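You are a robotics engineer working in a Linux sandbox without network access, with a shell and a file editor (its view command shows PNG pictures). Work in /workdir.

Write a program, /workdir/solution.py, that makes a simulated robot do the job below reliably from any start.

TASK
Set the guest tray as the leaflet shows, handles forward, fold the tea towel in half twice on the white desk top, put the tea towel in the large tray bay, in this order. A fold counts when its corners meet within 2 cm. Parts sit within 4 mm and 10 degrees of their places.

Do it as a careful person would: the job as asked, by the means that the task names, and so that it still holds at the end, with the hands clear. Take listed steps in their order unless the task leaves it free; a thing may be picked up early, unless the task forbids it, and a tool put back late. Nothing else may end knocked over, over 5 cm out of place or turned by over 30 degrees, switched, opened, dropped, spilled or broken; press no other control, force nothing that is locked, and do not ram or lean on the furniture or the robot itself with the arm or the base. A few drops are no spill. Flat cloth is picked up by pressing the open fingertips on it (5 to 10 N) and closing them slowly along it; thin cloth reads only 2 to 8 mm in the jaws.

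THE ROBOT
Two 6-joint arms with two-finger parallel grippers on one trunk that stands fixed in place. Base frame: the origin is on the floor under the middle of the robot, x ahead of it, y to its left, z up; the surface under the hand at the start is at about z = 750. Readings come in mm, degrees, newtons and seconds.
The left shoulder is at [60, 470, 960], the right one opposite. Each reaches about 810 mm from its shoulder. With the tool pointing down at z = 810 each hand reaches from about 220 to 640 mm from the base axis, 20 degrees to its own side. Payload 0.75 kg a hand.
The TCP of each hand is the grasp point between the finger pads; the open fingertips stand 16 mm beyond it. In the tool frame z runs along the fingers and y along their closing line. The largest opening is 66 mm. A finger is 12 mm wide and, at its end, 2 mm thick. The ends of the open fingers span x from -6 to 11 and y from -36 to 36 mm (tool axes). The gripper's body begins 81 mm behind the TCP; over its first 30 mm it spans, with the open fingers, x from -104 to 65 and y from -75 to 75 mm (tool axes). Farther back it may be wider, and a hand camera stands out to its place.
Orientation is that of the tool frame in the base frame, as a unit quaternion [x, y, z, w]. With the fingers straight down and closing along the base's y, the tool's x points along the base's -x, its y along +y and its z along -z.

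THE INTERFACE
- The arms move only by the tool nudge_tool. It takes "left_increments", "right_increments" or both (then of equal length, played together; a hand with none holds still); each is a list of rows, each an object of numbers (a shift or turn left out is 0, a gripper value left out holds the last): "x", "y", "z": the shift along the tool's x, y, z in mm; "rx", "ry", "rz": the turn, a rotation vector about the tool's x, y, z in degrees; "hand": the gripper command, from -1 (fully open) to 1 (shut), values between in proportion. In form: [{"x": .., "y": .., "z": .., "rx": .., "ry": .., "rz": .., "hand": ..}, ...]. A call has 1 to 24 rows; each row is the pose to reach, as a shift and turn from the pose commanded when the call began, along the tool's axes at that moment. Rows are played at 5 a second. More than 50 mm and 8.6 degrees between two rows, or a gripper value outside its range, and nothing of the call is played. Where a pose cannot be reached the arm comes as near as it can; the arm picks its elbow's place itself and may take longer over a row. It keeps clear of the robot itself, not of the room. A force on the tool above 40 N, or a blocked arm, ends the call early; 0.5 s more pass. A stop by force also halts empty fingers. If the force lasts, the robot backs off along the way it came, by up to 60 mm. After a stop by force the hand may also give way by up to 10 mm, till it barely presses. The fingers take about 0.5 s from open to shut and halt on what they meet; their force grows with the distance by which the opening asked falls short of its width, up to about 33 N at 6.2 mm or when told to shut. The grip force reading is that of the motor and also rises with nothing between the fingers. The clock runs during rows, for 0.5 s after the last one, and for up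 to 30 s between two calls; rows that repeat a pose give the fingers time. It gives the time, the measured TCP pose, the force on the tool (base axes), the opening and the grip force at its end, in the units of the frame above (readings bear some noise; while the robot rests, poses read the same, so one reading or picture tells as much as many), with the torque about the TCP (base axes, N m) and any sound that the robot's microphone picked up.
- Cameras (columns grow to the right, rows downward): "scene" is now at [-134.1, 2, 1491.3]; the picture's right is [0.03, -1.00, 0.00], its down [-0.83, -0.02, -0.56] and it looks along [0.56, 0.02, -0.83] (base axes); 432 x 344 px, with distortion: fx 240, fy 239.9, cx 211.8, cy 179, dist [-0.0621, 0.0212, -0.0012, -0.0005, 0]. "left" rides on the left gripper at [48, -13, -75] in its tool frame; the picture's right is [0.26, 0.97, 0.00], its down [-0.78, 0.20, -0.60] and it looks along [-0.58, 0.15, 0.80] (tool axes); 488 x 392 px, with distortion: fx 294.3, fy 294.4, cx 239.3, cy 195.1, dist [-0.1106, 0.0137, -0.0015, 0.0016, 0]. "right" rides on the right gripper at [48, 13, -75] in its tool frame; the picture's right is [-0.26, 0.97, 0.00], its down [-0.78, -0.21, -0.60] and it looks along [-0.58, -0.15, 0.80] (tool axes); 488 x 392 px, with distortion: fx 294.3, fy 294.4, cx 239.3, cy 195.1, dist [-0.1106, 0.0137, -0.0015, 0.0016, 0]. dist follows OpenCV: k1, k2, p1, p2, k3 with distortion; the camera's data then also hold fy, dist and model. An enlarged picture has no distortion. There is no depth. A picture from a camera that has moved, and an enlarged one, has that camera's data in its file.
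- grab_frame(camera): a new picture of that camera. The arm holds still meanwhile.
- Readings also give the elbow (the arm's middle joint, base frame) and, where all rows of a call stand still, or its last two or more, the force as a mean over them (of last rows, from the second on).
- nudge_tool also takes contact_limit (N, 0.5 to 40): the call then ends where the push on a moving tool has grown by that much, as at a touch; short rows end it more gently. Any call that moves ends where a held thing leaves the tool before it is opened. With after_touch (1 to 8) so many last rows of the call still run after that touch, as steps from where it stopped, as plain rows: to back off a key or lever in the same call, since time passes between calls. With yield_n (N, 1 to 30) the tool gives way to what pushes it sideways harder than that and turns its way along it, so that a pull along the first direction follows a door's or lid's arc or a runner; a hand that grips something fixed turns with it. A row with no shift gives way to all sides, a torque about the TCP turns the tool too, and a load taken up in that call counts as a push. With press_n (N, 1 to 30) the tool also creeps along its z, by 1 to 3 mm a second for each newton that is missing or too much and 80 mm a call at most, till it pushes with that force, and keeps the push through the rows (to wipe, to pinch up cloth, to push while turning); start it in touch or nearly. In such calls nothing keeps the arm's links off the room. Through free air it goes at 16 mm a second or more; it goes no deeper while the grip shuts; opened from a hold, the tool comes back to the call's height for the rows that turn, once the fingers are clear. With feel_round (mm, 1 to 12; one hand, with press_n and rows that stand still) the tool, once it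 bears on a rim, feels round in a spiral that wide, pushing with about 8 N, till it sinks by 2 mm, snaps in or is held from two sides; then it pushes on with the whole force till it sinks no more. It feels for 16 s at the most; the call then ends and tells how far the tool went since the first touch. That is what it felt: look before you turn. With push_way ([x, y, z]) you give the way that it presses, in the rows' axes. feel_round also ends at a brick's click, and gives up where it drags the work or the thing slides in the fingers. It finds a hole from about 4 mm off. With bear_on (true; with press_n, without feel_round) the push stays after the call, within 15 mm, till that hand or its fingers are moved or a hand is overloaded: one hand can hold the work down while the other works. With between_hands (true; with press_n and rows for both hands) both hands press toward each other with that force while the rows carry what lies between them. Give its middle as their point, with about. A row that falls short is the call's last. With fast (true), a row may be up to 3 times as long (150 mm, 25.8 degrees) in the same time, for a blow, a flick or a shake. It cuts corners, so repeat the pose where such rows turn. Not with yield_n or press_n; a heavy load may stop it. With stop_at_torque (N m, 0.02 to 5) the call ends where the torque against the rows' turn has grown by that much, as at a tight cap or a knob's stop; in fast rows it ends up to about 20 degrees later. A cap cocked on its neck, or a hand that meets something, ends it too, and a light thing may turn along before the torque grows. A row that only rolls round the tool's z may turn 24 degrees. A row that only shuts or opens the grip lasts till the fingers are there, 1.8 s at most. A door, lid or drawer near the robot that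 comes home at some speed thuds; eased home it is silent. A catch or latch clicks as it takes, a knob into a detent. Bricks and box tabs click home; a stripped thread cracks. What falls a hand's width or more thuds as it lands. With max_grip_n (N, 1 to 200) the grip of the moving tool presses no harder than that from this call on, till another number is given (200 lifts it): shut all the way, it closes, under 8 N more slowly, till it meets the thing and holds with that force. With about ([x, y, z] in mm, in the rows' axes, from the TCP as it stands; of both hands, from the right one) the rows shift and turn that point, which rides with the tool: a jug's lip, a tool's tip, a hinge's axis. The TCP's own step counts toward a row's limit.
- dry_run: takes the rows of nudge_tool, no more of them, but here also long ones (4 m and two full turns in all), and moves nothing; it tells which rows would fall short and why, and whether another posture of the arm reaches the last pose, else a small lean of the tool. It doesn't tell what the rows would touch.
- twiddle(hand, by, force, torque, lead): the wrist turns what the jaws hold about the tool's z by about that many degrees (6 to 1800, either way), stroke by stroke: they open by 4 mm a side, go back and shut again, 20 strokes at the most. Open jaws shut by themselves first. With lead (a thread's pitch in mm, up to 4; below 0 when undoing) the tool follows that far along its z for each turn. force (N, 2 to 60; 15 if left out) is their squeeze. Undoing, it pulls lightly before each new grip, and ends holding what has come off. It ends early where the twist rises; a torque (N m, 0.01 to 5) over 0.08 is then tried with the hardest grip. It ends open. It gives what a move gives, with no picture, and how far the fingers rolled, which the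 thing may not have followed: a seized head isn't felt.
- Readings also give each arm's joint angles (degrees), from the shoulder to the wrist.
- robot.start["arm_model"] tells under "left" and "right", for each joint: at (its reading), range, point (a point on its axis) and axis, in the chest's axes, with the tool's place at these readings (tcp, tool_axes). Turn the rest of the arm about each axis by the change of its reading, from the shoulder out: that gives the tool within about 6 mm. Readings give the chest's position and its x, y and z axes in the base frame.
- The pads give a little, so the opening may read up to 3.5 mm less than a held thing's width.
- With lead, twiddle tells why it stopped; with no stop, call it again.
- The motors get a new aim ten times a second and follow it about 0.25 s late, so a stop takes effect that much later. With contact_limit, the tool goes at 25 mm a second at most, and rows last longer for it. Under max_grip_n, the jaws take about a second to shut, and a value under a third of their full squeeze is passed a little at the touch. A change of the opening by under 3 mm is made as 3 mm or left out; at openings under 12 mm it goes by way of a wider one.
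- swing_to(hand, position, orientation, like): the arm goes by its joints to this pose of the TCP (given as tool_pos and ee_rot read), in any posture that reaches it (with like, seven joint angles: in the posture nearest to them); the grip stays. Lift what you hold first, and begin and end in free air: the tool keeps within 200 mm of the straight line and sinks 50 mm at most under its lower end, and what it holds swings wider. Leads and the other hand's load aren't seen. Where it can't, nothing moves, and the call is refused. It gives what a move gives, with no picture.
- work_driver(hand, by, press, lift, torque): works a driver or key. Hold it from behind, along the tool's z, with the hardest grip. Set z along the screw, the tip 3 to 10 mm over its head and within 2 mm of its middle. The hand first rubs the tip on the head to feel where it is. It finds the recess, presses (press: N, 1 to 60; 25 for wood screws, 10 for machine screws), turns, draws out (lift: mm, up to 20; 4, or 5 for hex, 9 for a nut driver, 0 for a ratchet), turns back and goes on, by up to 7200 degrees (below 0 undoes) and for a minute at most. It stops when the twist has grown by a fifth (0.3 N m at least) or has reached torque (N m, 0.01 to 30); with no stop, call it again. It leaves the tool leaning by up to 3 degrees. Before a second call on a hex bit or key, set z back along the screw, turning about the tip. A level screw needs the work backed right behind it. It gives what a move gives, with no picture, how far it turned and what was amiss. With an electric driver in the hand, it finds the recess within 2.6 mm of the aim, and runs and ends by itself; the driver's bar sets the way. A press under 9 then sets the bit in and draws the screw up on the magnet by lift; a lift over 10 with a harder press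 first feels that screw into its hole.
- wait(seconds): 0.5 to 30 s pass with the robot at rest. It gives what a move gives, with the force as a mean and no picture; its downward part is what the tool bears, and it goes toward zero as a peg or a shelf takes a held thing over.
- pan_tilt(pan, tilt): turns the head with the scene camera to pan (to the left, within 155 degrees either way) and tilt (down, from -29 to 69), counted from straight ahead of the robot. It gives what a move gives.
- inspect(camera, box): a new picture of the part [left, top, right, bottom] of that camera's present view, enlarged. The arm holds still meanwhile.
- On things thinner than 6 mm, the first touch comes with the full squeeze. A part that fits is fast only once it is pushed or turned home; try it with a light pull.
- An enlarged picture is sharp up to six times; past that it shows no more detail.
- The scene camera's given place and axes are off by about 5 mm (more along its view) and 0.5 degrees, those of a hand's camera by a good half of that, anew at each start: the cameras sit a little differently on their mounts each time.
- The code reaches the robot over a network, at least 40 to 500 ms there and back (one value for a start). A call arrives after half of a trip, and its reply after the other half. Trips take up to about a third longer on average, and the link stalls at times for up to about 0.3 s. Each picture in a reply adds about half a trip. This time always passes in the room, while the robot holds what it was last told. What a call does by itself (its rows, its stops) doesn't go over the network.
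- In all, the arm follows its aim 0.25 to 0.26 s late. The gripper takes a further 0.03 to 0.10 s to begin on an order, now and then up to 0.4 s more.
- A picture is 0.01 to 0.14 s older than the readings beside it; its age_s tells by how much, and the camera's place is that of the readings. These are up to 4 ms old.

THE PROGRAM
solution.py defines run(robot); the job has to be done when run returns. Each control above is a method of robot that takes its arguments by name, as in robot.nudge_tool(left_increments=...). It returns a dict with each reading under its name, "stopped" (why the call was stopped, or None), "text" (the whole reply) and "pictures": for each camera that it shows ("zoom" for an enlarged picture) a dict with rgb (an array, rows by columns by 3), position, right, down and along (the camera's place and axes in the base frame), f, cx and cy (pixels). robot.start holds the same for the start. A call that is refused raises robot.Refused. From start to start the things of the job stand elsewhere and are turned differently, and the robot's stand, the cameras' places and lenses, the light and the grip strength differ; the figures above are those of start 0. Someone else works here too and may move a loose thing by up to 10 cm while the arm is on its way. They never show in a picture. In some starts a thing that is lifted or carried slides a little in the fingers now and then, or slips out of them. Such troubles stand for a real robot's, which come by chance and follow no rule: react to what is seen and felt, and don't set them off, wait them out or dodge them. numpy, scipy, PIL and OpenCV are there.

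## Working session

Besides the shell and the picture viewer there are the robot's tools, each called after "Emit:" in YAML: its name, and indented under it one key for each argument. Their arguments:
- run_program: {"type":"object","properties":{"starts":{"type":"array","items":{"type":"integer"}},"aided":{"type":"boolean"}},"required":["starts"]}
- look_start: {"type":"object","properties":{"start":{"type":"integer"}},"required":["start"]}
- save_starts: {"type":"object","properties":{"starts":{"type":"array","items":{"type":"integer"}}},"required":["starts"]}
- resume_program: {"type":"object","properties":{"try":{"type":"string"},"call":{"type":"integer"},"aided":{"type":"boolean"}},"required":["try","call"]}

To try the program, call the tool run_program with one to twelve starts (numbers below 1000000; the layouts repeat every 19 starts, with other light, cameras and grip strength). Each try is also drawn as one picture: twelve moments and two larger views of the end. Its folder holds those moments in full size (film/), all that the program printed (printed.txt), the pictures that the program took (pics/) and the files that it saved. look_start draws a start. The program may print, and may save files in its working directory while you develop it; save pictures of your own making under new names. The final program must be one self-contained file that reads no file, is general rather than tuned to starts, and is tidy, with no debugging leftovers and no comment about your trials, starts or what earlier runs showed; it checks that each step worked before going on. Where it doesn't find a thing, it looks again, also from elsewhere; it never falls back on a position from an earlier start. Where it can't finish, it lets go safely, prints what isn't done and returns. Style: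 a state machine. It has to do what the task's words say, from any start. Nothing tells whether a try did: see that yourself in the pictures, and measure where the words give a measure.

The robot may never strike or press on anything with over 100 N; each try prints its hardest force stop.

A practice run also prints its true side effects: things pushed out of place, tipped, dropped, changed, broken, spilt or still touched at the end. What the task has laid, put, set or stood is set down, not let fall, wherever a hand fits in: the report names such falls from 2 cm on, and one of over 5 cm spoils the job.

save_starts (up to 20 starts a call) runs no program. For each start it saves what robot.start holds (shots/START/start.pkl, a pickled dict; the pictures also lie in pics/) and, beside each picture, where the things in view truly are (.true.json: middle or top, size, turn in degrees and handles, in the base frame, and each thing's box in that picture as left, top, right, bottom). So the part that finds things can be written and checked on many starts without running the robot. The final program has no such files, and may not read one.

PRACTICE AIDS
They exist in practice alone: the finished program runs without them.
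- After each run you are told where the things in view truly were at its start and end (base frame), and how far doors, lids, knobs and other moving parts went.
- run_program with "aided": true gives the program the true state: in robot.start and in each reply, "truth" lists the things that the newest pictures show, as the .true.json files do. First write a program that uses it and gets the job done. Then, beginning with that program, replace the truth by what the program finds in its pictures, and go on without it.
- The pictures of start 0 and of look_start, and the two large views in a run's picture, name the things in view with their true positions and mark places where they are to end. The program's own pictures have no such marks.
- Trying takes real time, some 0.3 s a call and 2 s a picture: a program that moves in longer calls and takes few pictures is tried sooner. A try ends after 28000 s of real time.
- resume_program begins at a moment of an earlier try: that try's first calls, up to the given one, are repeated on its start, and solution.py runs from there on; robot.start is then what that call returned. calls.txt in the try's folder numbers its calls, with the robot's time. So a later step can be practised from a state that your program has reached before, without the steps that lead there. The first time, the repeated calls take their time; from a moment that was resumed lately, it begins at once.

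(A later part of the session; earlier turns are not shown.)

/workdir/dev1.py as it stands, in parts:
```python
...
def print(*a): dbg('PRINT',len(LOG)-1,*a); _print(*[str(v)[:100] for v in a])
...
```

```bash
cd /workdir && cat src/f_cloth.py
```

```text
# ---------------------------------------------------------- handling the towel

TIPS = np.array([2.7, 0.0, 16.0])
TOWEL_BOX = box_corners((200, 100), (790, 650), DESK + 10)
PINCH_FORCE = 7
# Carrying an edge over: radius of its arc, how far in from the arc and how high it peaks, and its slack.
MIDDLE_ARC = (128, 0, 158, -10)
FLAP_ARCS = {1: (132, 35, 150, -12), -1: (132, 35, 130, -5)}
# Where the fingertips end, from the spot that the cloth in them is to cover: along, to the left, up.
MIDDLE_AIM = (-6, -18, 7)
FLAP_AIMS = {1: (-7, -12, 15), -1: (-1, -3, 15)}
END_PINCH = (72, 44, 0)  # in from the open side, opening, outer finger beyond the end
END_LIFT, END_SHORT, END_DROP = 220, 4, 15
SWEEP = (1, 33)
CUFF_FIT = .82


class ClothHand:
    """The moves of a hand that works cloth with its fingertips."""

    def __init__(self, cell, arm):
        self.cell, self.arm = cell, arm

    def tips(self):
        return apply(self.arm.tool(), TIPS)

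    def yaw(self):
        return bearing(self.arm.tool()[:3, 1]) - 90

    def reach(self, point, yaw, toward=None, tilt=np.zeros(3)):
        """Pose with the fingertips on a point, leaning toward a bearing no more than the arm needs."""
        toward = bearing(point - SHOULDER[self.arm.side]) if toward is None else toward
        upright = turn(np.cross(tilt, UP)) @ tool_pose(point, yaw, 0)[:3, :3]
        for lean in range(60):
            rotation = turn(-lean * heading(toward + 90)) @ upright
            tool = raised(pose(point - rotation @ TIPS, rotation), 4.6 * abs(rotation[2, 0]) + abs(rotation[2, 1]))
            q = self.arm.solve(tool)
            if q is not None and q[2] > 34 and self.arm.margin(tool) > 0:
                return tool
        raise Trouble("a place on the towel is out of reach")

    def flat_reach(self, point, yaw):
        """Like `reach`, with both fingertips at one height."""
        facing_out = abs(wrap(yaw - bearing(point - SHOULDER[self.arm.side]))) < 90
        return self.reach(point, yaw, yaw if facing_out else yaw + 180)

    def push_way(self):
        """The way to press, in the tool's axes, so that the soft arm bears straight down."""
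        arm = self.arm
        slopes = np.array([apply(arm.tool(arm.q + .1 * step), TIPS) - self.tips() for step in np.eye(6)])
        give = slopes.T @ (np.array([.15, .15, .125, .5, .5, .5]) * slopes[:, 2])
        return (-unit(give) @ arm.tool()[:3, :3]).tolist()

    def press(self, tool, opening, force):
        """Come down on the cloth with open fingers."""
        arm = self.arm
        self.cell.travel(arm, raised(tool, 35))
        arm.jaws(opening, opening, max_grip_n=200)
        arm.line(raised(tool, 8))
        arm.line(raised(tool, 1.5), 6)
        arm.settle(apply(tool, TIPS) + 1.5 * UP, TIPS, 1.5, 1)
        arm.jaws(*[opening] * 8, press_n=force, push_way=self.push_way())

    def pinch(self, point, height, yaw, opening):
        self.press(self.flat_reach(point * LEVEL + (DESK + height) * UP, yaw), opening, PINCH_FORCE)
        self.arm.jaws(*np.linspace(opening, 0, int(opening / 4) + 1), 0, 0, press_n=PINCH_FORCE, push_way=self.push_way())
        self.check_hold()

    def check_hold(self):
        if self.arm.opening < .6:
            raise Trouble("the fingers hold no cloth")

    def lead(self, tools, speed=14.0, **options):
        """Lead the fingertips on a smooth path through these poses."""
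        tools = [self.arm.tool()] + tools
        first = tools[0][:3, :3]
        knots = np.array([np.r_[apply(tool, TIPS), turn_vector(tool[:3, :3] @ first.T)] for tool in tools])
        marks = np.r_[0, np.cumsum(np.linalg.norm(np.diff(knots, axis=0), axis=1) + .01)]
        path = PchipInterpolator(marks / marks[-1], knots)

        def tool_at(t):
            rotation = turn(path(t)[3:]) @ first
            return pose(path(t)[:3] - rotation @ TIPS, rotation)

        self.arm.follow(tool_at, speed, **options)

    def carry(self, tools, speed=14.0):
        self.lead(tools, speed)
        self.check_hold()

    def lift(self, height):
        tool = raised(self.arm.tool(), height)
        self.lead([tool if self.arm.ease(tool) > 8 else self.reach(self.tips() + height * UP, self.yaw())], 10)

    def release(self):
        self.arm.jaws(16, 32, 32)
        self.lift(35)

    def arc(self, start, start_yaw, end, end_yaw, way, arc):
        """Poses that take a pinched edge over a crease that lies across `way`; the second is the peak."""
        radius, peak_in, height, slack = arc
        crease = end * LEVEL + DESK * UP - radius * way
        back = (start - crease) @ way
        aside, turning = (start - crease) * LEVEL - back * way, wrap(start_yaw - end_yaw)
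        stations = (((back + peak_in) / 2, .57 * height + 4, .75), (peak_in, height + 6, .5),
                    (.574 * (radius + slack), .819 * (radius + slack) + 4, .28),
                    (.883 * (radius + slack), .47 * (radius + slack) + 4, .1), (radius, end[2] - DESK, 0))
        return [self.reach(crease + out * way + up * UP + share * aside, end_yaw + share * turning)
                for out, up, share in stations]

    def sweep(self, point, way, opening, lean, back, ahead, height):
        """Slip the hindmost fingertip under a cuff that lies toward `back` of a point, and turn it over."""
        yaw = bearing(way) - 90

        def station(out, up):
            tool = self.reach(point * LEVEL + (out + opening / 2) * way + (DESK + up) * UP, yaw, tilt=lean * way)
            tip = apply(tool, [(x, -np.sign(tool[:3, 1] @ way) * opening / 2, 16) for x in (-1.8, 7.5)])
            return pose(tool[:3, 3] + (point + out * way - tip.mean(0)) * LEVEL + (DESK + up - tip[:, 2].min()) * UP, tool[:3, :3])

        if self.tips()[2] > DESK + 100:
            self.cell.travel(self.arm, station(-back, height + 35))
        self.arm.jaws(*np.linspace(self.arm.opening, opening, 4)[1:], opening)
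        self.lead([station(-back, height + 22), station(-back, height + 2)], 7)
        self.lead([station(-back / 2, height), station(0, height + 1), station(ahead / 2, height + 8),
                   station(ahead + 5, height + 16), station(ahead + 10, height + 45)], 6)


class Towel:
    """Folds the towel with the left hand: lengthwise by its middle and its two flaps, then across."""

    def __init__(self, cell):
        self.cell, self.hand = cell, ClothHand(cell, cell.arms["left"])
        self.outline = self.shape = self.flat = None

    def look(self, box=TOWEL_BOX):
        return Sight(self.cell.zoom(box))

    def survey(self):
        """See how the towel lies, with both arms out of the way; None once it has reached the tray."""
        self.cell.make_way()
        self.outline = self.look(box_corners((200, -200), (790, 650), DESK + 10)).outline()
        if self.outline[:, 1].mean() < self.cell.tray()[1, 3] + TRAY_HALF[1]:
            return None
        self.shape = Shape(self.look(box_corners(self.outline.min(0) - 30, self.outline.max(0) + 30, DESK + 10)))
        if self.shape.measures(TOWEL_LENGTH, TOWEL_WIDTH, 22):
            self.flat = self.shape
        return self.shape

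    def lies_in_bay(self):
        """Whether all of the towel shows within the large bay."""
        return (abs(apply(inverse(self.cell.tray()), self.outline)[:, :2] + [RINGS_TO_BAY - 10, 0]) < [108, 145]).all()

    def lies_handy(self):
        return np.allclose(self.handy_place(22), self.shape.frame, atol=1e-3)

    def handy_place(self, slack):
        """The frame nearest to the towel's own in which it lies clear of the robot, the tray and the desk's edge."""
        shape = self.shape
        place = lying(shape.frame[:3, 3], np.clip(shape.bearing, -5 - slack / 3, 5 + slack / 3))
        corners = np.array([(0, 0, 0), (shape.length, 0, 0), (0, -shape.width, 0), (shape.length, -shape.width, 0)])
        place[:3, 3] += apply(shape.frame, corners.mean(0)) - apply(place, corners.mean(0))
        corners, tray_side = apply(place, corners), self.cell.tray()[1, 3] + TRAY_HALF[1]
        place[0, 3] = np.clip(place[0, 3], 295 - slack, 315 + slack)
        place[1, 3] += np.clip(0, tray_side + 45 - slack - corners[:, 1].min(), tray_side + 400 + slack - corners[:, 1].max())
        return place

    def slide(self, place):
        """Slide the flat towel to a new place under the open fingertips."""
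        hand, shape = self.hand, self.shape
        motion, middle = place @ inverse(shape.frame), shape.point(shape.length / 2, shape.width / 2)
        way = apply(motion, middle) - middle
        start = middle + 60 * way / max(np.linalg.norm(way), 30)
        end, turning = apply(motion, start), bearing(motion[:3, 0])
        yaw = bearing((start + end) / 2 - SHOULDER["left"]) - turning / 2
        hand.press(hand.flat_reach(start - 2 * UP, yaw), 66, 3)
        rest = hand.tips()[2] - TOWEL_LEVEL
        hand.lead([hand.flat_reach(end + rest * UP, yaw + turning)], 6, press_n=3, push_way=hand.push_way())
        hand.lift(35)

    def carry_middle(self, attempt):
        """Carry the middle of the right edge onto the left edge; the two ends trail as flaps."""
        hand, shape = self.hand, self.shape
        middle = shape.length / 2
        pattern = shape.sight.pattern(shape.frame, np.vstack([patch((-12, 200), (-70, 12), 5), patch((200, 300), (-30, 12), 5)]))
        hand.pinch(shape.point(middle, shape.right_edge(middle) - 8), 1, shape.bearing, 24 + 4 * attempt)
        start, yaw, frame = hand.tips(), hand.yaw(), shape.frame
        aim = np.array(MIDDLE_AIM) + (apply(inverse(frame), start)[0], 0, 0)
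        for stations in (slice(2), slice(2, None)):
            frame, _ = self.look().match(pattern, frame)
            hand.carry(hand.arc(start, yaw, apply(frame, aim), bearing(frame[:3, 0]), frame[:3, 1], MIDDLE_ARC)[stations])
        hand.release()

    def lay_flap(self, way, attempt):
        """Lay the corner of the near (-1) or far (1) flap on the corner below it."""
        hand, shape, opening = self.hand, self.shape, 24 + 2 * attempt
        corner, inward = shape.flap(way)
        self.cell.travel(hand.arm, raised(hand.flat_reach(corner + 10 * heading(inward) - 22 * heading(inward - 90), inward - 90), 55))
        hand.arm.jaws(40, 40)
        seen, halving, fit = Sight(self.cell.photo(hand.arm)).corner(corner, inward, 12)
        if fit > .7:
            corner, inward = seen, halving
        hand.pinch(corner + (opening / 2 - 2) * heading(inward), 1, inward - 90, opening)
        end = apply(shape.frame, np.array(FLAP_AIMS[way]) + (shape.length * (way > 0), 0, 0))
        hand.carry(hand.arc(hand.tips(), inward - 90, end, shape.bearing - 40 * way, shape.left, FLAP_ARCS[way]))
        hand.release()

    def fold_across(self, attempt):
        """Lay the near end of the strip on its far end."""
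        hand, shape = self.hand, self.shape
        across, opening, outside = END_PINCH
        opening += 4 * attempt
        near, far = shape.end(across, -1), shape.end(across, 1) - 4
        pattern = shape.sight.pattern(shape.frame, patch((far - 70, far + 16), (-170, 16), 5))
        hand.pinch(shape.point(near + opening / 2 - outside, across), 3, shape.bearing - 90, opening)
        start, yaw = hand.tips() * LEVEL + DESK * UP, shape.bearing - 90
        hand.carry([hand.reach(start + 10 * shape.along + 80 * UP, yaw)], 10)
        self.look()
        hand.carry([hand.reach(start + 25 * shape.along + END_LIFT * UP, yaw)], 10)
        frame, aim = shape.frame, (far - opening + outside + END_SHORT, -across, END_DROP)
        for ahead, aside, swing, share in (((-150, 10), 32, 10, .55), ((-18, 18), 18, 4, 1)):
            frame, _ = self.look().match(pattern, frame, ahead, aside, swing)
            end = apply(frame, aim)
            hand.carry([hand.reach(end + (1 - share) * (hand.tips() - end + 27 * UP), bearing(frame[:3, 0]) - 90)], 10)
        if SWEEP[0] == 1:
            hand.sweep(hand.tips(), frame[:3, 0], 66, 8, SWEEP[1], 40, 11)
        else:
            hand.release()
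            hand.sweep(hand.tips(), frame[:3, 0], 0, 20, SWEEP[1], 40, 11)

    def top_fit(self):
        """How well the far end of the packet shows the pattern of the ply that should lie on top."""
        shape, flat = self.shape, self.flat
        frame = raised(shape.frame, 10) @ pose((shape.length - 10, 0, 0), turn([0, 180, 0]))
        frame, body = shape.sight.match(flat.sight.pattern(flat.frame, patch((55, 175), (-125, -12))), frame, (-24, 24), 16, 6)
        end, fit = shape.sight.match(flat.sight.pattern(flat.frame, patch((6, 56), (-125, -6), 3)), frame, (-6, 6), 4, 2)
        return body, fit, end

    def has_cuff(self):
        return self.top_fit()[1] < CUFF_FIT

    def open_cuff(self, attempt):
        shape = self.shape
        self.hand.sweep(shape.point(shape.length - 50, (55, 30, 90)[attempt % 3]), shape.along, 0, 20, 45, 40, 11)

    def move_to_bay(self, attempt):
        """Lead the packet by its crease over the tray's rim, and lay it in the large bay."""
        hand, shape, tray = self.hand, self.shape, self.cell.tray()
        across, opening, way = shape.width / 2, 36 + 4 * attempt, -tray[:3, 1]
        yaw, last = shape.bearing - 90, bearing(tray[:3, 0])
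        hand.pinch(shape.point(shape.end(across, -1) + opening / 2 - 5, across), 7, yaw, opening)
        start = hand.tips()
        rim, end = apply(tray, [(-RINGS_TO_BAY - 15, 190, 0), (-RINGS_TO_BAY, -90, 0)])

        def station(point, height, share):
            return hand.reach(point * LEVEL + (DESK + height) * UP, yaw + share * (last - yaw))

        hand.carry([station(start - 15 * shape.along + 5 * way, 25, .05),
                    station(np.array([rim[0] - 15, .7 * start[1] + .3 * rim[1], 0]), 30, .45), station(rim, 40, .9)], 8)
        self.cell.touch_tray(1)
        hand.carry([station((rim + end) / 2, 40, 1), station(end - 50 * way, 35, 1), station(end, 17, 1)], 8)
        hand.arm.jaws(10, 20, 20)
        hand.arm.line(hand.arm.tool() @ pose((0, 0, -45)), 8)
```

```bash
cd /workdir && cat src/e_sight.py src/g_job.py
```

```text
# ------------------------------------------------------------ seeing the towel

TOWEL_LENGTH, TOWEL_WIDTH = 416.0, 296.0
TOWEL_LEVEL = DESK + 3


def patch(xs, ys, step=4.0):
    """Grid points that fill a level rectangle, given by its ranges in x and y."""
    return np.mgrid[xs[0]:xs[1]:step, ys[0]:ys[1]:step, 0:1].reshape(3, -1).T


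def lying(point, degrees):
    """A level frame on the towel, with its x along this bearing."""
    return pose(point * LEVEL + TOWEL_LEVEL * UP, turn([0, 0, degrees]))


class Sight:
    """A picture read as cloth: the towel is warmer in tone than the desk, and its stripes are green."""

    def __init__(self, picture):
        self.picture = picture
        red, green, blue = np.moveaxis(np.log(cv2.GaussianBlur(picture.rgb, (0, 0), .7) + 6), -1, 0)
        warmth, stripes = green - blue, green - red
        lit = (green > np.percentile(green, 85) - .7) & (picture.clear > .99)
        desk = lit & (abs(warmth - np.percentile(warmth[lit], 15)) < .04)
        warmth, stripes = warmth - np.median(warmth[desk]), stripes - np.median(stripes[desk])
        cloth = np.clip((warmth - np.maximum(.5 * stripes, -1.5 * stripes - .02) - .068) / .04, -1, 1)
        told = ((green > np.median(green[desk]) - 1.1) | (stripes > .15)) * picture.clear
        self.features = np.dstack([cloth, np.clip(stripes / .12, 0, 2), np.ones_like(cloth)]) * told[..., None]

    def at(self, points):
        """For each point: towel (1) or not (-1), how green, and whether the picture tells."""
        return sample(self.features, self.picture.pixels(points))

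    def cover(self, points):
        """The share of these points that the towel covers."""
        cloth, _, told = self.at(points).T
        return (cloth > 0).sum() / max(told.sum(), 1)

    def outline(self, low=SEARCH_LOW, high=SEARCH_HIGH):
        """Points round the largest striped patch within a box."""
        points = self.picture.plan(TOWEL_LEVEL, low, high, 1.5)[0]
        cloth, stripes, _ = np.moveaxis(self.at(points), -1, 0)
        mask = cv2.morphologyEx((cloth > 0).astype(np.uint8), cv2.MORPH_OPEN, np.ones((3, 3), np.uint8))
        contours = cv2.findContours(mask, cv2.RETR_EXTERNAL, cv2.CHAIN_APPROX_NONE)[0]
        for contour in sorted(contours, key=cv2.contourArea, reverse=True):
            inside = cv2.drawContours(np.zeros_like(mask), [contour], 0, 1, cv2.FILLED) > 0
            if cv2.contourArea(contour) > 4000 and np.mean(stripes[inside] > .4) > .15:
                return points[contour[:, 0, 1], contour[:, 0, 0]]
        raise Trouble("the towel is not to be seen")

    def corner(self, near, inward, reach):
        """The best square corner about a point: its place, the bearing that halves it, and its fit (up to 1)."""
        places = near + np.c_[square_of_shifts(reach, 1), np.zeros((2 * reach + 1) ** 2)]
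        along, across = np.arange(3, 42, 4.)[:, None, None], np.array([1.5, 4, 7])[:, None]
        rated = []
        for halving in inward + np.arange(-30, 31, 5):
            a, b = heading([halving - 45, halving + 45])
            fits = 0
            for side in (1, -1):
                probes = np.vstack([(along + side * 3) * a + side * across * b, (along + side * 3) * b + side * across * a])
                fits = fits + side * self.at(places[:, None] + probes.reshape(-1, 3))[..., 0].mean(1) / 2
            rated.append((fits.max(), places[fits > fits.max() - .01].mean(0), halving))
        fit, place, halving = max(rated, key=lambda entry: entry[0])
        return place, halving, fit

    def pattern(self, frame, marks):
        """Those marks (in a frame on the towel) that the picture tells of, and how they look."""
        looks = self.at(apply(frame, marks))
        return marks[looks[:, 2] > .99], looks[looks[:, 2] > .99]

    def match(self, pattern, frame, ahead=(-18, 18), aside=18, swing=4):
        """Slide a frame to where the picture shows a pattern best; gives the frame and the fit (up to 1)."""
        marks, looks = pattern
        middle = pose(marks.mean(0))
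        shifts, angles = patch((ahead[0], ahead[1] + 1), (-aside, aside + 1), 4), np.arange(-swing, swing + .1, 2)
        for _ in range(2):
            rated = []
            for angle in angles:
                turned = apply(spun(middle, angle) @ inverse(middle), marks)
                seen = self.at(apply(frame, shifts[:, None] + turned))
                fits = (np.exp(-2 * ((seen - looks) ** 2).sum(-1)) + .5 * (1 - seen[..., 2])).mean(1)
                rated.append((fits.max(), shifts[np.argmax(fits)], angle))
            fit, shift, angle = max(rated, key=lambda entry: entry[0])
            shifts, angles = shift + patch((-3, 3.1), (-3, 3.1), 1), angle + np.arange(-1.5, 1.6, .25)
        return frame @ pose(shift) @ spun(middle, angle) @ inverse(middle), fit


class Shape:
    """How the towel lies. Its frame is at the near left corner, with x along the left edge."""

    def __init__(self, sight):
        self.sight, outline = sight, sight.outline()
        guess = (cv2.minAreaRect(outline[:, :2].astype(np.float32))[2] + 45) % 90 - 45
        near, far = (sight.corner(outline[np.argmax(outline @ heading(guess + outward))], guess + outward + 180, 10)[0]
                     for outward in (135, 45))
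        self.frame, self.length = lying(near, bearing(far - near)), np.linalg.norm(far - near)
        self.outline = apply(inverse(self.frame), outline)
        self.width = -self.outline[:, 1].min()
        self.area = cv2.contourArea(self.outline[:, :2].astype(np.float32))
        self.bearing, self.along, self.left = bearing(far - near), self.frame[:3, 0], self.frame[:3, 1]

    def point(self, along, across):
        """The point so far along the left edge, and so far in from it."""
        return apply(self.frame, (along, -across, 0))

    def measures(self, length, width, within):
        """Whether the outline is a rectangle of about this size."""
        return (abs(self.length - length) < within and abs(self.width - width) < within
                and self.area > .9 * (length - within / 2) * (width - within / 2))

    def end(self, across, way):
        """How far along lies the near (-1) or far (1) end, so far in from the left edge."""
        lane = self.outline[abs(self.outline[:, 1] + across) < 6, 0]
        return np.median(lane[way * lane > (way * lane).max() - 8])

    def right_edge(self, along):
        """How far in from the left edge lies the right one, so far along."""
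        lane = -self.outline[abs(self.outline[:, 0] - along) < 12, 1]
        return np.median(lane[lane > lane.max() - 8])

    def flap(self, way):
        """The corner of the near (-1) or far (1) flap, if it sticks out past the crease, and its inward bearing."""
        inward = 56 if way > 0 else 106
        half = self.outline[way * (self.outline[:, 0] - self.length / 2) > -10]
        if -half[:, 1].min() < TOWEL_WIDTH / 2 + 22:
            return None
        half = half[half[:, 1] < -TOWEL_WIDTH / 2]
        place, halving, fit = self.sight.corner(apply(self.frame, half[np.argmin(half @ heading(inward))]), self.bearing + inward, 12)
        return (place, halving) if fit > .6 else None


# --------------------------------------------------------- the state machine

MOST_TROUBLES, MOST_ATTEMPTS = 10, 4


class Job:
    """Each state does one step, and names the state that comes next."""

    def __init__(self, robot):
        self.robot, self.cell = robot, Cell(robot)
        self.world, self.parts, self.towel = self.cell.world, Parts(self.cell), Towel(self.cell)
        self.troubles, self.attempts, self.checkpoint = 0, {}, self.survey

    def survey(self):
        cell = self.cell
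        cell.make_way()
        cell.find_rings()
        cell.find_leaflet()
        cell.find_things(self.world.holders + self.world.cups)
        for arm in cell.arms.values():
            cell.make_way(arm)
            cell.calibrate(arm)
        return self.check_tray

    def check_tray(self):
        parts, holders = self.parts, self.world.holders
        self.checkpoint = self.check_tray
        self.cell.check_things()
        for thing in holders + self.world.cups:
            if not thing.found:
                raise Trouble(f"the {thing} is not to be seen")
        if not all(map(parts.is_set, holders)):
            return self.set_holder
        return self.check_towel if all(map(self.world.cup_in, holders)) else self.set_cup

    def set_holder(self):
        parts = self.parts
        for holder in self.world.holders:
            if not parts.is_set(holder):
                cup = self.world.cup_in(holder)
                parts.hop(cup or holder, parts.free_spot(cup) if cup else parts.place_in_ring(holder))
                return self.set_holder
        return self.check_tray

    def set_cup(self):
        parts, world = self.parts, self.world
        placed = [world.cup_in(holder) for holder in world.holders]
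        if all(placed) or not all(map(parts.is_set, world.holders)):
            return self.check_tray
        seat = world.foot(world.holders[placed.index(None)]) * LEVEL + (TRAY_FLOOR + CUP_SEAT) * UP
        free = [cup for cup in world.cups if cup not in placed]
        parts.hop(min(free, key=lambda cup: np.linalg.norm(world.foot(cup) - seat)), pose(seat))
        return self.set_cup

    def attempt(self, step):
        """How often a step has been tried before; it is given up after a few."""
        self.attempts[step] = self.attempts.get(step, -1) + 1
        if self.attempts[step] >= MOST_ATTEMPTS:
            raise GiveUp(f"{step} did not work")
        return self.attempts[step]

    def check_towel(self):
        towel, self.checkpoint = self.towel, self.check_towel
        shape = towel.survey()
        if shape is None:
            if not towel.lies_in_bay():
                raise GiveUp("the towel lies over the tray's rim")
            return None
        if shape is towel.flat:
            return self.carry_middle if towel.lies_handy() or self.attempts.get("sliding") == 2 else self.slide_towel
        if shape.length > TOWEL_LENGTH - 50:
            return self.lay_far_flap if shape.flap(1) else self.lay_near_flap if shape.flap(-1) else self.fold_across
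        if shape.length < TOWEL_LENGTH / 2 + 50:
            return self.open_cuff if towel.has_cuff() and self.attempts.get("opening the cuff") != 2 else self.move_to_bay
        raise GiveUp("the towel is crumpled")

    def slide_towel(self):
        self.attempt("sliding")
        self.towel.slide(self.towel.handy_place(0))
        return self.check_towel

    def carry_middle(self):
        self.towel.carry_middle(self.attempt("carrying the towel's middle over"))
        return self.check_towel

    def lay_far_flap(self):
        self.towel.lay_flap(1, self.attempt("laying the far corner"))
        return self.check_towel

    def lay_near_flap(self):
        self.towel.lay_flap(-1, self.attempt("laying the near corner"))
        return self.check_towel

    def fold_across(self):
        self.towel.fold_across(self.attempt("the second fold"))
        return self.check_towel

    def open_cuff(self):
        self.towel.open_cuff(self.attempt("opening the cuff"))
        return self.check_towel

    def move_to_bay(self):
        self.towel.move_to_bay(self.attempt("moving the towel to the tray"))
        return self.check_towel

    def let_go(self):
        """Put down whatever a hand holds, and lift both hands clear."""
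        parts = self.parts
        if parts.in_hand:
            arm, thing, _ = parts.in_hand
            try:
                if arm.opening > 30:
                    parts.put_aside()
            except Trouble:
                pass
            thing.found, parts.in_hand = False, None
        for arm in self.cell.arms.values():
            if arm.opening < 64:
                arm.jaws(*[32 if arm.opening < 12 else 66] * 3)
            if arm.tool()[2, 3] < DESK + 110:
                arm.line(arm.within_reach(raised(arm.tool(), 45)), 12)

    def run(self):
        state = self.survey
        while state:
            try:
                state = state()
            except Trouble as trouble:
                print(f"{state.__name__}: {trouble}")
                self.troubles += 1
                self.let_go()
                self.cell.touch_tray(3)
                state = None if self.troubles >= MOST_TROUBLES or isinstance(trouble, GiveUp) else self.checkpoint
```

```bash
cd /workdir && cat src/c_cell.py
```

```text
# --------------------------------------------------------------- work cell

TRAY_FLOOR, TRAY_RIM = DESK + 5, DESK + 20
PLATE_EDGE, PLATE_TOP = 190.0, 835.0
RINGS_TO_BAY, RINGS_TO_MIDDLE, TRAY_HALF = 171.0, 116.0, np.array([160.0, 145.0])
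SEARCH_LOW, SEARCH_HIGH = np.array([180.0, -620.0]), np.array([800.0, 660.0])
SHEET_HALF_WIDTH, SHEET_LENGTH, SHEET_SLOPE = 210.0, 300.0, np.array([0.49, 0.0, 0.872])


def box_corners(low, high, top=DESK + 70):
    return np.array([(x, y, z) for x in (low[0], high[0]) for y in (low[1], high[1]) for z in (DESK, top)])


def gripper_points(opening=66.0):
    """Points on the outside of the fingers and of the gripper's body, in the tool frame."""
    points = []
    for back in (0, 8, 16, 26, 36, 50, 65, 80, 97):
        points += [(x, side * (opening / 2 + y), 16 - back) for side in (1, -1) for y in (0, 2.5 + .41 * back)
                   for x in np.linspace(max(-3 - .35 * back, -28), min(8.5 + .22 * back, 24), 3)]
    for x, y, z in (((-30, 30), 75, (-81, -115)), ((-104, -50), 27, (-84, -140)), ((36, 66), 30, (-66, -100)),
                    ((-40, 50), 38, (-115, -200))):
        points += [(a, b, c) for a in np.linspace(*x, 4) for b in np.linspace(-y, y, 2 + y // 10) for c in z]
    return np.array(points, float)


GRIPPER = gripper_points()


class Cell:
    """The two arms, the cameras, and what is known of the desk."""

    def __init__(self, robot):
        self.robot, self.world = robot, World()
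        self.arms = {side: Arm(robot, side, lambda side=side: self.world.x[self.world.arm[side]]) for side in SIDES}
        self.overview = Picture("scene", robot.start["pictures"]["scene"])
        self.first_sights = {side: Picture(side, robot.start["pictures"][side], self.arms[side]) for side in SIDES}
        self.leaflet = None

    def photo(self, arm):
        picture = Picture(arm.side, self.robot.grab_frame(camera=arm.side)["pictures"][arm.side], arm)
        self.world.aim(picture)
        return picture

    def zoom(self, points):
        """An enlarged scene picture that takes in these points."""
        self.world.aim(self.overview)
        pixels = np.clip(self.overview.pixels(points), 0, np.array(self.overview.light.shape[::-1]) - 1)
        box = [int(value) for value in np.r_[pixels.min(0), np.ceil(pixels.max(0))]]
        picture = Picture("scene", self.robot.inspect(camera="scene", box=box)["pictures"]["zoom"])
        self.world.aim(picture)
        return picture

    def park(self, arm):
        """Take an arm up and aside, out of the scene camera's view."""
        outward = np.sign(SHOULDER[arm.side][1])
        aside = tool_pose(np.array([300, 540 * outward, DESK + 260]), 10 * outward, 0)
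        if np.linalg.norm((arm.tool() - aside)[:3, 3]) > 30:
            self.travel(arm, aside)

    def make_way(self, arm=None):
        """Park every arm but this one."""
        for other in self.arms.values():
            if other is not arm:
                self.park(other)

    def clearance(self, points, but=(), floor=TRAY_RIM):
        """Least gap between the points (..., n, 3) and the floor, the robot's plate, the leaflet and the things."""
        world = self.world
        gaps = [points[..., 2] - floor, np.maximum(points[..., 0] - PLATE_EDGE, points[..., 2] - PLATE_TOP)]
        for thing in world.holders + world.cups:
            if thing.found and thing not in but:
                offset = points - world.top(thing)
                gaps.append(np.maximum(np.linalg.norm(offset[..., :2], axis=-1) - thing.top_radius, offset[..., 2]))
                if thing.kind == "holder":
                    gaps.append(self.handle_gap(points, thing))
        if self.leaflet is not None:
            x, y, z = np.moveaxis(apply(inverse(self.leaflet), points), -1, 0)
            ahead = z * SHEET_SLOPE[0] - x * SHEET_SLOPE[2]
            gaps.append(np.max([ahead, abs(y) - SHEET_HALF_WIDTH, z - SHEET_LENGTH * SHEET_SLOPE[2]], 0) - 5)
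        return np.min(gaps, 0).min(-1)

    def handle_gap(self, points, holder):
        offset = points - self.world.top(holder) - 41 * heading(holder.handle())
        return np.maximum(np.linalg.norm(offset[..., :2], axis=-1) - 9, offset[..., 2])

    def travel(self, arm, goal, body=GRIPPER, but=()):
        """Move through free air to a pose, by the first of some routes that is clear."""
        start, end = arm.q, arm.solve(goal)
        if end is None:
            raise Trouble(f"a pose is beyond the reach of the {arm.side} arm")

        def gap(q):
            return self.clearance(apply(arm.tool(q), body), but)

        def lifted(q, height, back):
            tool = raised(arm.tool(q), height)
            tool[:2, 3] -= back * heading(q[0])[:2]
            return arm.solve(tool) if arm.margin(tool) > -8 else q

        wanted, rated = min(12, gap(start) - 2, gap(end) - 2), []
        for height, back in ((0, 0), (25, 0), (0, 50), (50, 0), (50, 60), (50, 130), (100, 30), (100, 130)):
            route = [start, lifted(start, height, back), lifted(end, height, back), end] if height + back else [start, end]
            least = min(gap(q) for a, b in zip(route, route[1:])
                        for q in np.linspace(a, b, 3 + int(abs(b - a).max() / 3)))
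            rated.append((least, route))
            if least >= wanted:
                break
        arm.swing(max(rated, key=lambda pair: pair[0])[1])

    def find_rings(self):
        """Find the tray by its four rings."""
        world, low, high = self.world, np.array([330.0, -260.0]), np.array([660.0, 320.0])
        for _ in range(2):
            picture = self.zoom(box_corners(low, high, DESK + 20))
            feet = [world.foot(ring) for ring in world.rings if world.spot(picture, ring, low, high, TRAY_FLOOR, .1)]
            if len(feet) < 2:
                low, high = SEARCH_LOW, SEARCH_HIGH
                continue
            low, high = np.min(feet, 0)[:2] - 110, np.max(feet, 0)[:2] + 110
        if len(world.learn(picture, world.rings)[0]) < 4:
            raise Trouble("the tray's rings were not found")

    def tray(self):
        """Pose of the tray: at the middle of the row of rings, x pointing away from the large bay."""
        feet = np.array([self.world.foot(ring) for ring in self.world.rings])
        row = np.linalg.svd(feet - feet.mean(0))[2][0]
        return pose(feet.mean(0), turn([0, 0, bearing(row * np.sign(row[1])) - 90]))

    def find_leaflet(self):
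        """Find the leaning sheet behind the tray by its outline: it is warmer in tone than the room."""
        middle = self.tray()[:3, 3] * [1, 1, 0] + [90, -70, DESK]
        picture = self.zoom(np.vstack([box_corners(middle - [60, 300, 0], middle + [0, 300, 0]), middle + [200, 0, 280]]))
        warmth = (picture.rgb[..., 0] - picture.rgb[..., 2]) / picture.light

        def outline(grow):
            corners = [side * (SHEET_HALF_WIDTH + grow) * heading(90) + up * SHEET_SLOPE for side, up in
                       ((1, -grow), (-1, -grow), (-1, SHEET_LENGTH + grow), (1, SHEET_LENGTH + grow))]
            return np.linspace(corners, np.roll(corners, 1, 0), 14)[1:-1].reshape(-1, 3)

        places, rated = middle + np.mgrid[-60:61:3, -120:121:3, 0:1].reshape(3, -1).T, []
        for yaw in range(-9, 10, 2):
            inside, outside = (sample(warmth, picture.pixels(places[:, None] + outline(grow) @ turn([0, 0, yaw]).T))
                               for grow in (-4, 4))
            scores = np.tanh((inside - outside) / .06).mean(1)
            rated.append((scores.max(), pose(places[np.argmax(scores)], turn([0, 0, yaw]))))
        score, self.leaflet = max(rated, key=lambda pair: pair[0])
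        if score < 0.25:
            raise Trouble("the leaflet was not found")

    def find_things(self, things):
        """Find holders and cups afresh, first beside the tray and then anywhere on the desk."""
        world, beside = self.world, self.tray()[1, 3] - 130
        for thing in things:
            thing.found = False
        for low, high in (((180, -600), (790, beside)), ((180, -640), (520, beside + 40)), ((450, -640), (800, beside + 40)),
                          ((180, beside - 40), (640, beside + 320)), ((180, beside + 240), (800, 660))):
            lost = [thing for thing in things if not thing.found]
            if not lost:
                break
            picture = self.zoom(box_corners(low, high))
            spotted = [thing for thing in lost if world.spot(picture, thing, low, high, DESK + 3, 3)]
            for thing in world.learn(picture, spotted + world.rings)[1]:
                thing.found = thing.kind == "ring"

    def touch_tray(self, shift):
        """Allow that a touch has slid the tray, and all that stands on it, by about `shift` mm."""
        world, to_tray = self.world, inverse(self.tray())
        world.jog([thing for thing in world.things if thing.found
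                   and (abs(apply(to_tray, world.foot(thing))[:2] + [RINGS_TO_MIDDLE, 0]) < TRAY_HALF).all()], shift)

    def check_things(self):
        """Look over the desk from above, and find anew whatever is not where it was."""
        world, loose, missed = self.world, self.world.holders + self.world.cups, []
        self.make_way()
        for near_tray in (True, False):
            group = [thing for thing in loose if thing.found and (world.foot(thing)[1] > self.tray()[1, 3] - 150) == near_tray]
            group += world.rings * near_tray
            if group:
                feet = np.array([world.foot(thing) for thing in group])
                missed += world.learn(self.zoom(box_corners(feet.min(0) - 60, feet.max(0) + 60)), group, near_tray)[1]
        for thing in loose:
            thing.found &= thing not in missed or bool(thing.kind == "holder" and world.cup_in(thing))
        self.find_things([thing for thing in loose if not thing.found])

    def calibrate(self, arm):
        """Show the rings to a hand's camera from several sides, to learn the errors of its arm."""
        world, tray, side = self.world, self.tray(), np.sign(SHOULDER[arm.side][1])
        world.seat_camera([self.first_sights[arm.side], self.photo(arm)])
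        views = [(25, 0, 18, (-50, 0, 185)), (45, -85, 8, (-70, 0, 130)), (50, -40, 30, (-20, 0, 125)),
                 (70, 25, 0, (-60, 0, 150)), (30, -15, 5, (-200, 0, 190))]
        if arm.side == "left":
            views += [(60, -55, 25, (-190, 0, 300)), (60, -100, 25, (-170, 0, 290))]
        confirmed = 0
        for along, yaw, lean, at in views:
            goal = tool_pose(apply(tray, (0, along * side, 0)), yaw * side, lean, at)
            for _ in range(20):
                if arm.margin(goal) < 12 or self.clearance(apply(goal, GRIPPER)) < 25:
                    goal[:3, 3] += 6 * unit(SHOULDER[arm.side] - goal[:3, 3])
            self.travel(arm, goal)
            picture = self.photo(arm)
            seen, _ = world.learn(picture, None if confirmed else world.rings, doubt=(64, 24, 12)[min(confirmed, 2)])
            confirmed += len(seen) >= 2
        if confirmed < 3:
            raise Trouble(f"the {arm.side} hand's camera did not find the rings")
```

```bash
cd /workdir && cat mk.sh ed.py p3.py dev1.py cmp4.py sv.py sv2.py smoke3.py offs.py
```

```text
cd /workdir; cat src/[a-z]_*.py dev1.py "$@" > solution.py; python3 names.py; date
def sub(f,a,b):
    f='/workdir/'+f; s=open(f).read(); assert s.count(a)==1,(f,a,s.count(a)); open(f,'w').write(s.replace(a,b))
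def between(f,a,b,new):
    f='/workdir/'+f; s=open(f).read(); assert s.count(a)==1,(f,a,s.count(a)); i=s.index(a); j=s.index(b,i) if b else len(s); open(f,'w').write(s[:i]+new+s[j:])
A,B,C,D,E,F,G='src/a_base.py src/b_vision.py src/c_cell.py src/d_parts.py src/e_sight.py src/f_cloth.py src/g_job.py'.split()
import os
NUMBER=int(os.getcwd().split('start')[-1]) if 'start' in os.getcwd() else 0
def spy(cls,name,after,before=None):
    f=getattr(cls,name)
    def g(self,*a,**k):
        if before: before(self,*a,**k)
        r=f(self,*a,**k); after and after(self,r,*a,**k); return r
    setattr(cls,name,g)
def corners(robot):
    for t in robot.truth or []:
        if t['name']=='tea towel': return np.array(t['own_corners'],float),t
    return np.zeros((4,3)),dict(lies_open=0,top_z=0)
SEEN=[]
def seen(T,r,*a):
    c,t=corners(T.cell.robot); dbg('  towel',len(LOG)-1,c.astype(int).tolist(),t['lies_open'],t['top_z']); SEEN.append((len(LOG)-1,r.picture.camera,c)); pickle.dump(SEEN,open('seen.pkl','wb'))
spy(Towel,'look',seen)
def surveyed(T,s):
    c,t=corners(T.cell.robot)
    dbg('SURVEY',len(LOG)-1,c.astype(int).tolist(),'BAY' if s is None else f'{s.length:.0f}x{s.width:.0f}/{s.area/s.length/s.width:.2f} at {s.frame[:2,3]} {s.bearing:.0f}')
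spy(Towel,'survey',surveyed)
spy(Towel,'top_fit',lambda s,r:dbg('  fit %.2f %.2f'%r[:2]))
spy(Sight,'match',lambda s,r,p,f,*a:dbg('    match',(inverse(f)@r[0])[:2,3],'%.1f fit %.2f'%(bearing((inverse(f)@r[0])[:3,0]),r[1])))
spy(ClothHand,'press',lambda s,r,t,*a:dbg('    pressed',len(LOG)-1,s.tips()-apply(t,TIPS),'roll %.1f'%np.degrees(s.arm.tool()[2,1])))
spy(ClothHand,'check_hold',None,lambda s:dbg('    hold',len(LOG)-1,s.tips(),s.arm.opening))
spy(ClothHand,'pinch',lambda s,r,*a:dbg('    closed',s.arm.opening))
for n in 'slide carry_middle lay_flap fold_across open_cuff move_to_bay'.split(): spy(Towel,n,None,lambda s,*a,n=n:dbg('STEP',n,*[x for x in a if np.isscalar(x)]))
def towel_only(J):
    def survey():
        c=J.cell; c.make_way(); c.find_rings(); c.find_leaflet(); c.calibrate(c.arms['left']); return J.check_towel
    J.survey=survey
def variant(k): pass
def main(robot):
    J=Job(robot); towel_only(J); variant(NUMBER); J.run(); J.cell.make_way(); J.towel.look(box_corners((200,-200),(790,650)))
    c,t=corners(robot); dbg('END',c.astype(int).tolist(),robot.clock); print('gap',round(max(np.linalg.norm((a-b)[:2]) for a in c for b in c)))

import pickle, time
LOG = []
class Rec:
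    def __init__(s, robot): s.r = robot; s.start = robot.start; s.Refused = robot.Refused; LOG.append(('start', {}, robot.start)); s.truth = robot.start.get('truth'); s.clock=0
    def __getattr__(s, n):
        def f(**k):
            r = getattr(s.r, n)(**k); LOG.append((n, k, r))
            if r.get('truth'): s.truth = r['truth']
            s.clock=r.get('clock',s.clock)
            return r
        return f
np.set_printoptions(linewidth=200, suppress=True, precision=1)
DBG=open('dbg.txt','w')
_print=print
def dbg(*a): _print(*a,file=DBG,flush=True)
def print(*a): dbg('PRINT',len(LOG)-1,*a); _print(*[str(v)[:100] for v in a])
_learn=World.learn
def learn(self,picture,*a,**k):
    self.reset(self.jitter,0,JITTER_SPREAD); c0=self.frames(picture,self.x)[0]; r=_learn(self,picture,*a,**k)
    d=np.eye(4) if c0 is None else inverse(c0)@self.frames(picture,self.x)[0]
    dbg('   learn',len(LOG)-1,picture.name,len(r[0]),'missed',[str(m) for m in r[1]],'jump',d[:3,3],turn_vector(d),'jit',np.round(abs(self.x[self.jitter]/JITTER_SPREAD).max(),1)); return r
World.learn=learn
def run(robot):
    t = time.time()
    try: main(Rec(robot))
    except Exception as e:
        import traceback; dbg(traceback.format_exc()); print('CRASH',repr(e))
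    finally:
        pickle.dump(LOG, open('log.pkl', 'wb')); print('real', round(time.time() - t), 'cpu', round(time.process_time()))
import sys,re,glob,numpy as np,ast
for run in sys.argv[1:]:
  for d in sorted(glob.glob(f'runs/{run}_*'),key=lambda s:int(s.split('start')[1])):
    n=int(d.split('start')[1]); out=[f'{n}/{n%19}']; step=''
    for l in open(d+'/dbg.txt'):
        if l.startswith('VARIANT'): out.append(l[8:].strip()+' |')
        if l.startswith('STEP'): w=l.split(); step=dict(slide='sl',carry_middle='M',lay_flap='F' if w[2:3]==['1'] else 'N',fold_across='X',open_cuff='cuff',move_to_bay='B').get(w[1],w[1]); out.append(step)
        if l.startswith('    closed'): out[-1]+='/%.1f'%float(l.split()[-1])
        if l.startswith('  fit'): out.append('fit'+','.join(x[1:] for x in l.split()[1:]))
        if l.startswith('PRINT') and not re.match(r'PRINT \d+ (real|gap)',l): out.append('!'+('slip' if 'left the tool' in l else 'force' if 'force' in l else l.split(':')[-1].strip()[-22:].replace(' ','_')))
        if l.startswith('Traceback'): out.append('CRASH')
        m=re.match(r'SURVEY (\d+) (\[\[.*\]\]) (\S+)',l)
        if m and step:
            c=np.array(ast.literal_eval(m[2]),float); u=c[3]-c[0]; u[2]=0; u/=np.linalg.norm(u)+1e-9; packet=np.linalg.norm(c[3]-c[0])<200
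            if packet: u=np.array([1,0,0.]) if m[3]!='BAY' else np.array([0,1,0.])
            v=np.array([-u[1],u[0],0]); f=lambda w:'(%d,%d)'%(round(w@u),round(w@v))
            if step=='sl': out.append(m[3])
            elif packet: out.append(''.join(f(c[k]-c[3]) for k in range(3))+'=%d/%d'%tuple(max(np.linalg.norm((a-b)[:k]) for a in c for b in c) for k in(2,3)))
            elif step=='M': out.append('%d,%d'%((c[1]-c[0])@v,(c[2]-c[3])@v))
            elif step=='F': out.append(f(c[2]-c[3]))
            else: out.append(f(c[1]-c[0])+f(c[2]-c[3]))
    print(*out)
# sv.py RUN [starts..]: plan views of each survey (env K=list of survey indices; ALL=1 for every look)
exec(open('offs.py').read())
rows=[]; run=sys.argv[1]; S=float(os.environ.get('S',3)); K=eval(os.environ.get('K','None'))
for d in sorted(glob.glob(f'runs/{run}_*'),key=lambda s:int(s.split('start')[1])):
    n=d.split('start')[1]
    if sys.argv[2:] and n not in sys.argv[2:]: continue
    LOG=pickle.load(open(d+'/log.pkl','rb')); SEEN={i:(cam,c) for i,cam,c in pickle.load(open(d+'/seen.pkl','rb'))}; ims=[]; step=''; L=[]
    for l in open(d+'/dbg.txt'):
        if l.startswith('STEP'): step=l.split()[1][:8]
        if l.startswith('SURVEY') or os.environ.get('ALL') and l.startswith('  towel'): L.append((int(l.split()[1]),step))
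    L=sorted(set(L))
    for i,step in (L if K is None else [L[k] for k in K if -len(L)<=k<len(L)]):
        pic=Picture('scene',LOG[i][2]['pictures']['zoom']); pic.camera,c=SEEN[i]; y0=170 if c[:,1].mean()>260 else -140
        pts,rgb,sh=pic.plan(753,(215,y0),(785,y0+470),S); im=np.clip(rgb*150/np.median(rgb[sh]),0,255).astype(np.uint8)[::-1,::-1,::-1].copy()
        cv2.putText(im,f'{n} {i} {step}',(3,12),0,.4,(0,0,255),1); ims.append(im)
    rows.append(ims)
w=max(map(len,rows)); g=np.vstack([np.hstack(r+[0*r[0]]*(w-len(r))) for r in rows]) if not os.environ.get('T') else np.hstack([np.vstack(r+[0*r[0]]*(w-len(r))) for r in rows])
cv2.imwrite('v/a.png',g)
# sv2.py RUN step[#n],.. [starts]: raw survey pictures after the given steps
exec(open('offs.py').read())
cols=[]; run=sys.argv[1]; S=float(os.environ.get('S',1.25))
for d in sorted(glob.glob(f'runs/{run}_*'),key=lambda s:int(s.split('start')[1])):
    n=d.split('start')[1]
    if sys.argv[3:] and n not in sys.argv[3:]: continue
    LOG=pickle.load(open(d+'/log.pkl','rb')); SEEN={i:(cam,c) for i,cam,c in pickle.load(open(d+'/seen.pkl','rb'))}; ims=[]; step='begin'; L={}
    for l in open(d+'/dbg.txt'):
        if l.startswith('STEP'): w=l.split(); step=dict(slide='sl',carry_middle='M',lay_flap='F' if w[2:3]==['1'] else 'N',fold_across='X',open_cuff='C',move_to_bay='B').get(w[1],w[1])
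        if l.startswith('SURVEY'): L.setdefault(step,[]).append(int(l.split()[1]))
    for tag in sys.argv[2].split(','):
        name,_,k=tag.partition('#'); H=250 if name in'XCB' else 470; Wd=250 if name not in('sl','begin') else 250
        if name not in L or int(k or -1)>=len(L[name]): ims.append(np.zeros((int(np.ceil(H/S)),int(np.ceil(Wd/S)),3),np.uint8)); continue
        i=L[name][int(k or -1)]; pic=Picture('scene',LOG[i][2]['pictures']['zoom']); pic.camera,c=SEEN[i]; o=Sight(pic).outline(); m=(o.min(0)+o.max(0))/2
        s,t=np.meshgrid(np.arange(H/2,-H/2,-S),np.arange(Wd/2,-Wd/2,-S),indexing='ij'); pts=m+s[...,None]*[1,0,0]+t[...,None]*[0,1,0]; pts[...,2]=756
        rgb=sample(pic.rgb,pic.pixels(pts)); im=np.clip(rgb*150/np.median(rgb),0,255).astype(np.uint8)[:,:,::-1].copy(); cv2.putText(im,f'{n} {tag}',(3,12),0,.4,(0,0,255),1); ims.append(im)
    cols.append(np.vstack(ims))
cv2.imwrite('v/a.png',np.hstack(cols))
# kinematic mock; scene pictures come from an old cloth run by the step in hand
import sys,os,pickle,re,traceback,numpy as np
exec(open('mock.py').read().split('for n in sys.argv')[0].replace("os.environ.get('LOGF','/workdir/runs/011_start20/log.pkl')",repr(os.path.abspath(sys.argv[1])+'/log.pkl')))
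tags={}
for l in open(sys.argv[1]+'/dbg.txt'):
    m=re.match(r'  towel (\w+) (\d+)',l)
    if m: tags.setdefault(m[1],[]).append(LOG[int(m[2])][2])
code=open('solution.py').read(); os.makedirs('/tmp/sm/start'+sys.argv[2],exist_ok=True); os.chdir('/tmp/sm/start'+sys.argv[2]); G={}; exec(compile(code,'sol','exec'),G)
m=Mock(); now=[next(r for n,_,r in LOG if n=='inspect')]; m.inspect=lambda **k:now[0]
J=G['Job'](G['Rec'](m)); G['variant'](int(sys.argv[2])); c=J.cell; c.make_way(); now[0]=[r for n,_,r in LOG if n=='inspect'][1]; c.find_rings()
T=J.towel
for pic,steps in ((tags['begin'][0],[lambda:T.slide(G['spun'](T.handy_place(0),8)@G['pose']((30,-10,0))),lambda:T.carry_middle(0)]),(tags['MID'][0],[]),(tags['FLAP'][0],[]),(tags['FLAP'][1],[]),(tags['SECOND'][0],[lambda:T.open_cuff(0)])):
    now[0]=pic; s=J.check_towel(); print(s.__name__,T.lies_handy())
    for f in steps+[s]: f()
print('ok',m.n,m.state['clock'])
import os,pickle,glob,re,cv2,numpy as np,sys,ast,time
for f in 'a_base b_vision c_cell e_sight'.split(): exec(open(f'src/{f}.py').read())
np.set_printoptions(linewidth=200,suppress=True,precision=1)
def views(d):
    LOG=pickle.load(open(d+'/log.pkl','rb')); out=[]
    for l in open(d+'/dbg.txt'):
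        m=re.match(r'  towel (\w*) (\d+) (\[\[.*\]\]) ',l)
        if m: out.append((m[1],Picture('scene',LOG[int(m[2])][2]['pictures']['zoom']),np.array(ast.literal_eval(m[3]),float)+.5))
    # put the camera right by the flat towel's corners
    S=Sight(out[0][1]); c=out[0][2]; seen=np.array([S.corner(p*LEVEL+UP*752,bearing(c.mean(0)-p),24)[0] for p in c])
    z,w=seen[:,0]+1j*seen[:,1],c[:,0]+1j*c[:,1]; k=np.vdot(z-z.mean(),w-w.mean())/np.vdot(z-z.mean(),z-z.mean()); t=w.mean()-k*z.mean(); s=abs(k); th=np.degrees(np.angle(k)); A=np.array([[k.real,-k.imag,t.real],[k.imag,k.real,t.imag]])
    for _,pic,_ in out:
        p=pic.camera[:3,3]; pic.camera=pose(np.r_[A@np.r_[p[:2],1],752+(p[2]-752)*s],turn([0,0,th])@pic.camera[:3,:3])
    return out
```

```bash
cd /workdir && python3 cmp4.py 029; ls runs | tail -15; S=1.6 python3 sv2.py 029 M,F,N,X,B 305 306 308 310 312 314 316 2>&1 | tail -3
```

```text
304/0 sl 363x305/1.05 !the_towel_is_crumpled
305/1 sl 414x298/0.99 M/2.6 -210,-197 F/1.8 (1,-13) N/2.2 (6,-24)(-12,5) X/8.5 (-61,5)(-9,-18)(-11,11)=61/62 fit.84,.70 cuff (-61,5)(-4,-18)(-11,11)=61/62 fit.84,.69 cuff (-39,4)(-4,-18)(-11,11)=41/48 fit.85,.71 cuff (-14,5)(-5,-17)(-11,11)=28/32 fit.86,.79 B/8.3 (-23,14)(-11,-15)(-18,14)=31/31
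306/2 M/2.4 -203,-199 F/1.9 (-4,1) N/2.2 (5,-14)(-6,5) X/6.4 (-24,9)(-17,-2)(-7,6)=25/31 fit.80,.92 B/6.2 (-29,13)(-26,0)(-11,7)=31/35
307/3 sl 402x304/1.01 sl 390x307/1.01 X/2.2 (-8,-2)(-255,-60)(-51,-295)=311/311 fit.77,.74 cuff (-8,-2)(-255,-60)(-51,-295)=311/311 fit.78,.74 cuff (-8,-2)(-255,-60)(-51,-295)=311/311 fit.78,.74 cuff (-8,-2)(-255,-60)(-51,-295)=311/311 fit.77,.73 B/3.0 (-161,-227)(-20,-291) !es_over_the_tray's_rim
309/5 sl 408x298/0.98 sl 407x301/0.98 sl 409x298/0.98 M/2.5 -214,-186 F/1.7 (-3,0) N/2.5 (5,-10)(-5,1) X/3.4 (-10,2)(-5,-5)(-6,2)=10/18 fit.93,.93 B/2.8 (-27,16)(-15,-3)(-10,5)=31/33
311/7 sl 396x301/1.01 sl 383x305/1.02 X/2.5 (-15,7)(-247,-34)(-74,-289)=308/308 fit.74,.76 cuff (-15,7)(-247,-34)(-74,-289)=308/308 fit.75,.76 cuff (-15,7)(-247,-34)(-74,-289)=308/308 fit.75,.74 cuff (-15,7)(-247,-34)(-74,-289)=308/308 fit.75,.76 B/2.2 (-166,38)(-392,31)(-193,-200)=393/393 !es_over_the_tray's_rim
312/8 sl 408x302/1.00 M/2.2 -202,-189 F/1.8 !force (-13,2) N/1.8 (6,-16)(-10,3) X/3.3 (-6,7)(-1,-10)(-8,5)=17/21 fit.89,.94 B !slip (-7,7)(-1,-10)(-9,5)=18/21 fit.92,.94 B/4.4 (-12,10)(-6,-9)(-12,6)=19/22
313/9 sl 352x311/1.04 !the_towel_is_crumpled
315/11 M/1.9 -202,-196 F/1.6 (4,-4) N/1.9 (2,-18)(-14,19) X/9.0 (-20,18)(-12,3)(-14,19)=26/29 fit.88,.91 B/6.7 (-27,21)(-20,4)(-14,21)=34/35
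316/12 sl 409x301/0.99 sl 407x301/1.00 M/2.1 -205,-195 F/1.7 (-3,-5) N/1.9 (6,-17)(-9,4) X/3.1 (-56,-2)(-35,-9)(-12,7)=56/60 fit.88,.70 cuff (-41,-2)(-4,-8)(-11,7)=41/52 fit.88,.76 cuff (-11,4)(-4,-9)(-11,8)=18/22 fit.88,.73 cuff (-9,5)(-4,-7)(-11,8)=16/18 fit.89,.83 B/4.2 (-12,11)(-9,-5)(-13,13)=18/21
319/15 sl 412x298/1.00 M/2.2 -201,-199 F/1.8 (2,-9) N/1.8 (4,-16)(-8,6) X/6.5 (-24,14)(-13,-3)(-9,12)=27/33 fit.86,.92 B/6.5 (-34,23)(-19,-1)(-14,15)=41/42
320/16 sl 363x308/1.03 !the_towel_is_crumpled
028_start32
028_start34
028_start35
029_start304
029_start305
029_start306
029_start307
029_start309
029_start311
029_start312
029_start313
029_start315
029_start316
029_start319
029_start320
```

```bash
cd /workdir && S=1.3 python3 sv2.py 029 M,F,N,X,B 305 306 309 312 315 316 319 2>&1 | tail -3; python3 -c "
import cv2; print(cv2.imread('/workdir/v/a.png').shape)"
```

```text
(1472, 1351, 3)
```

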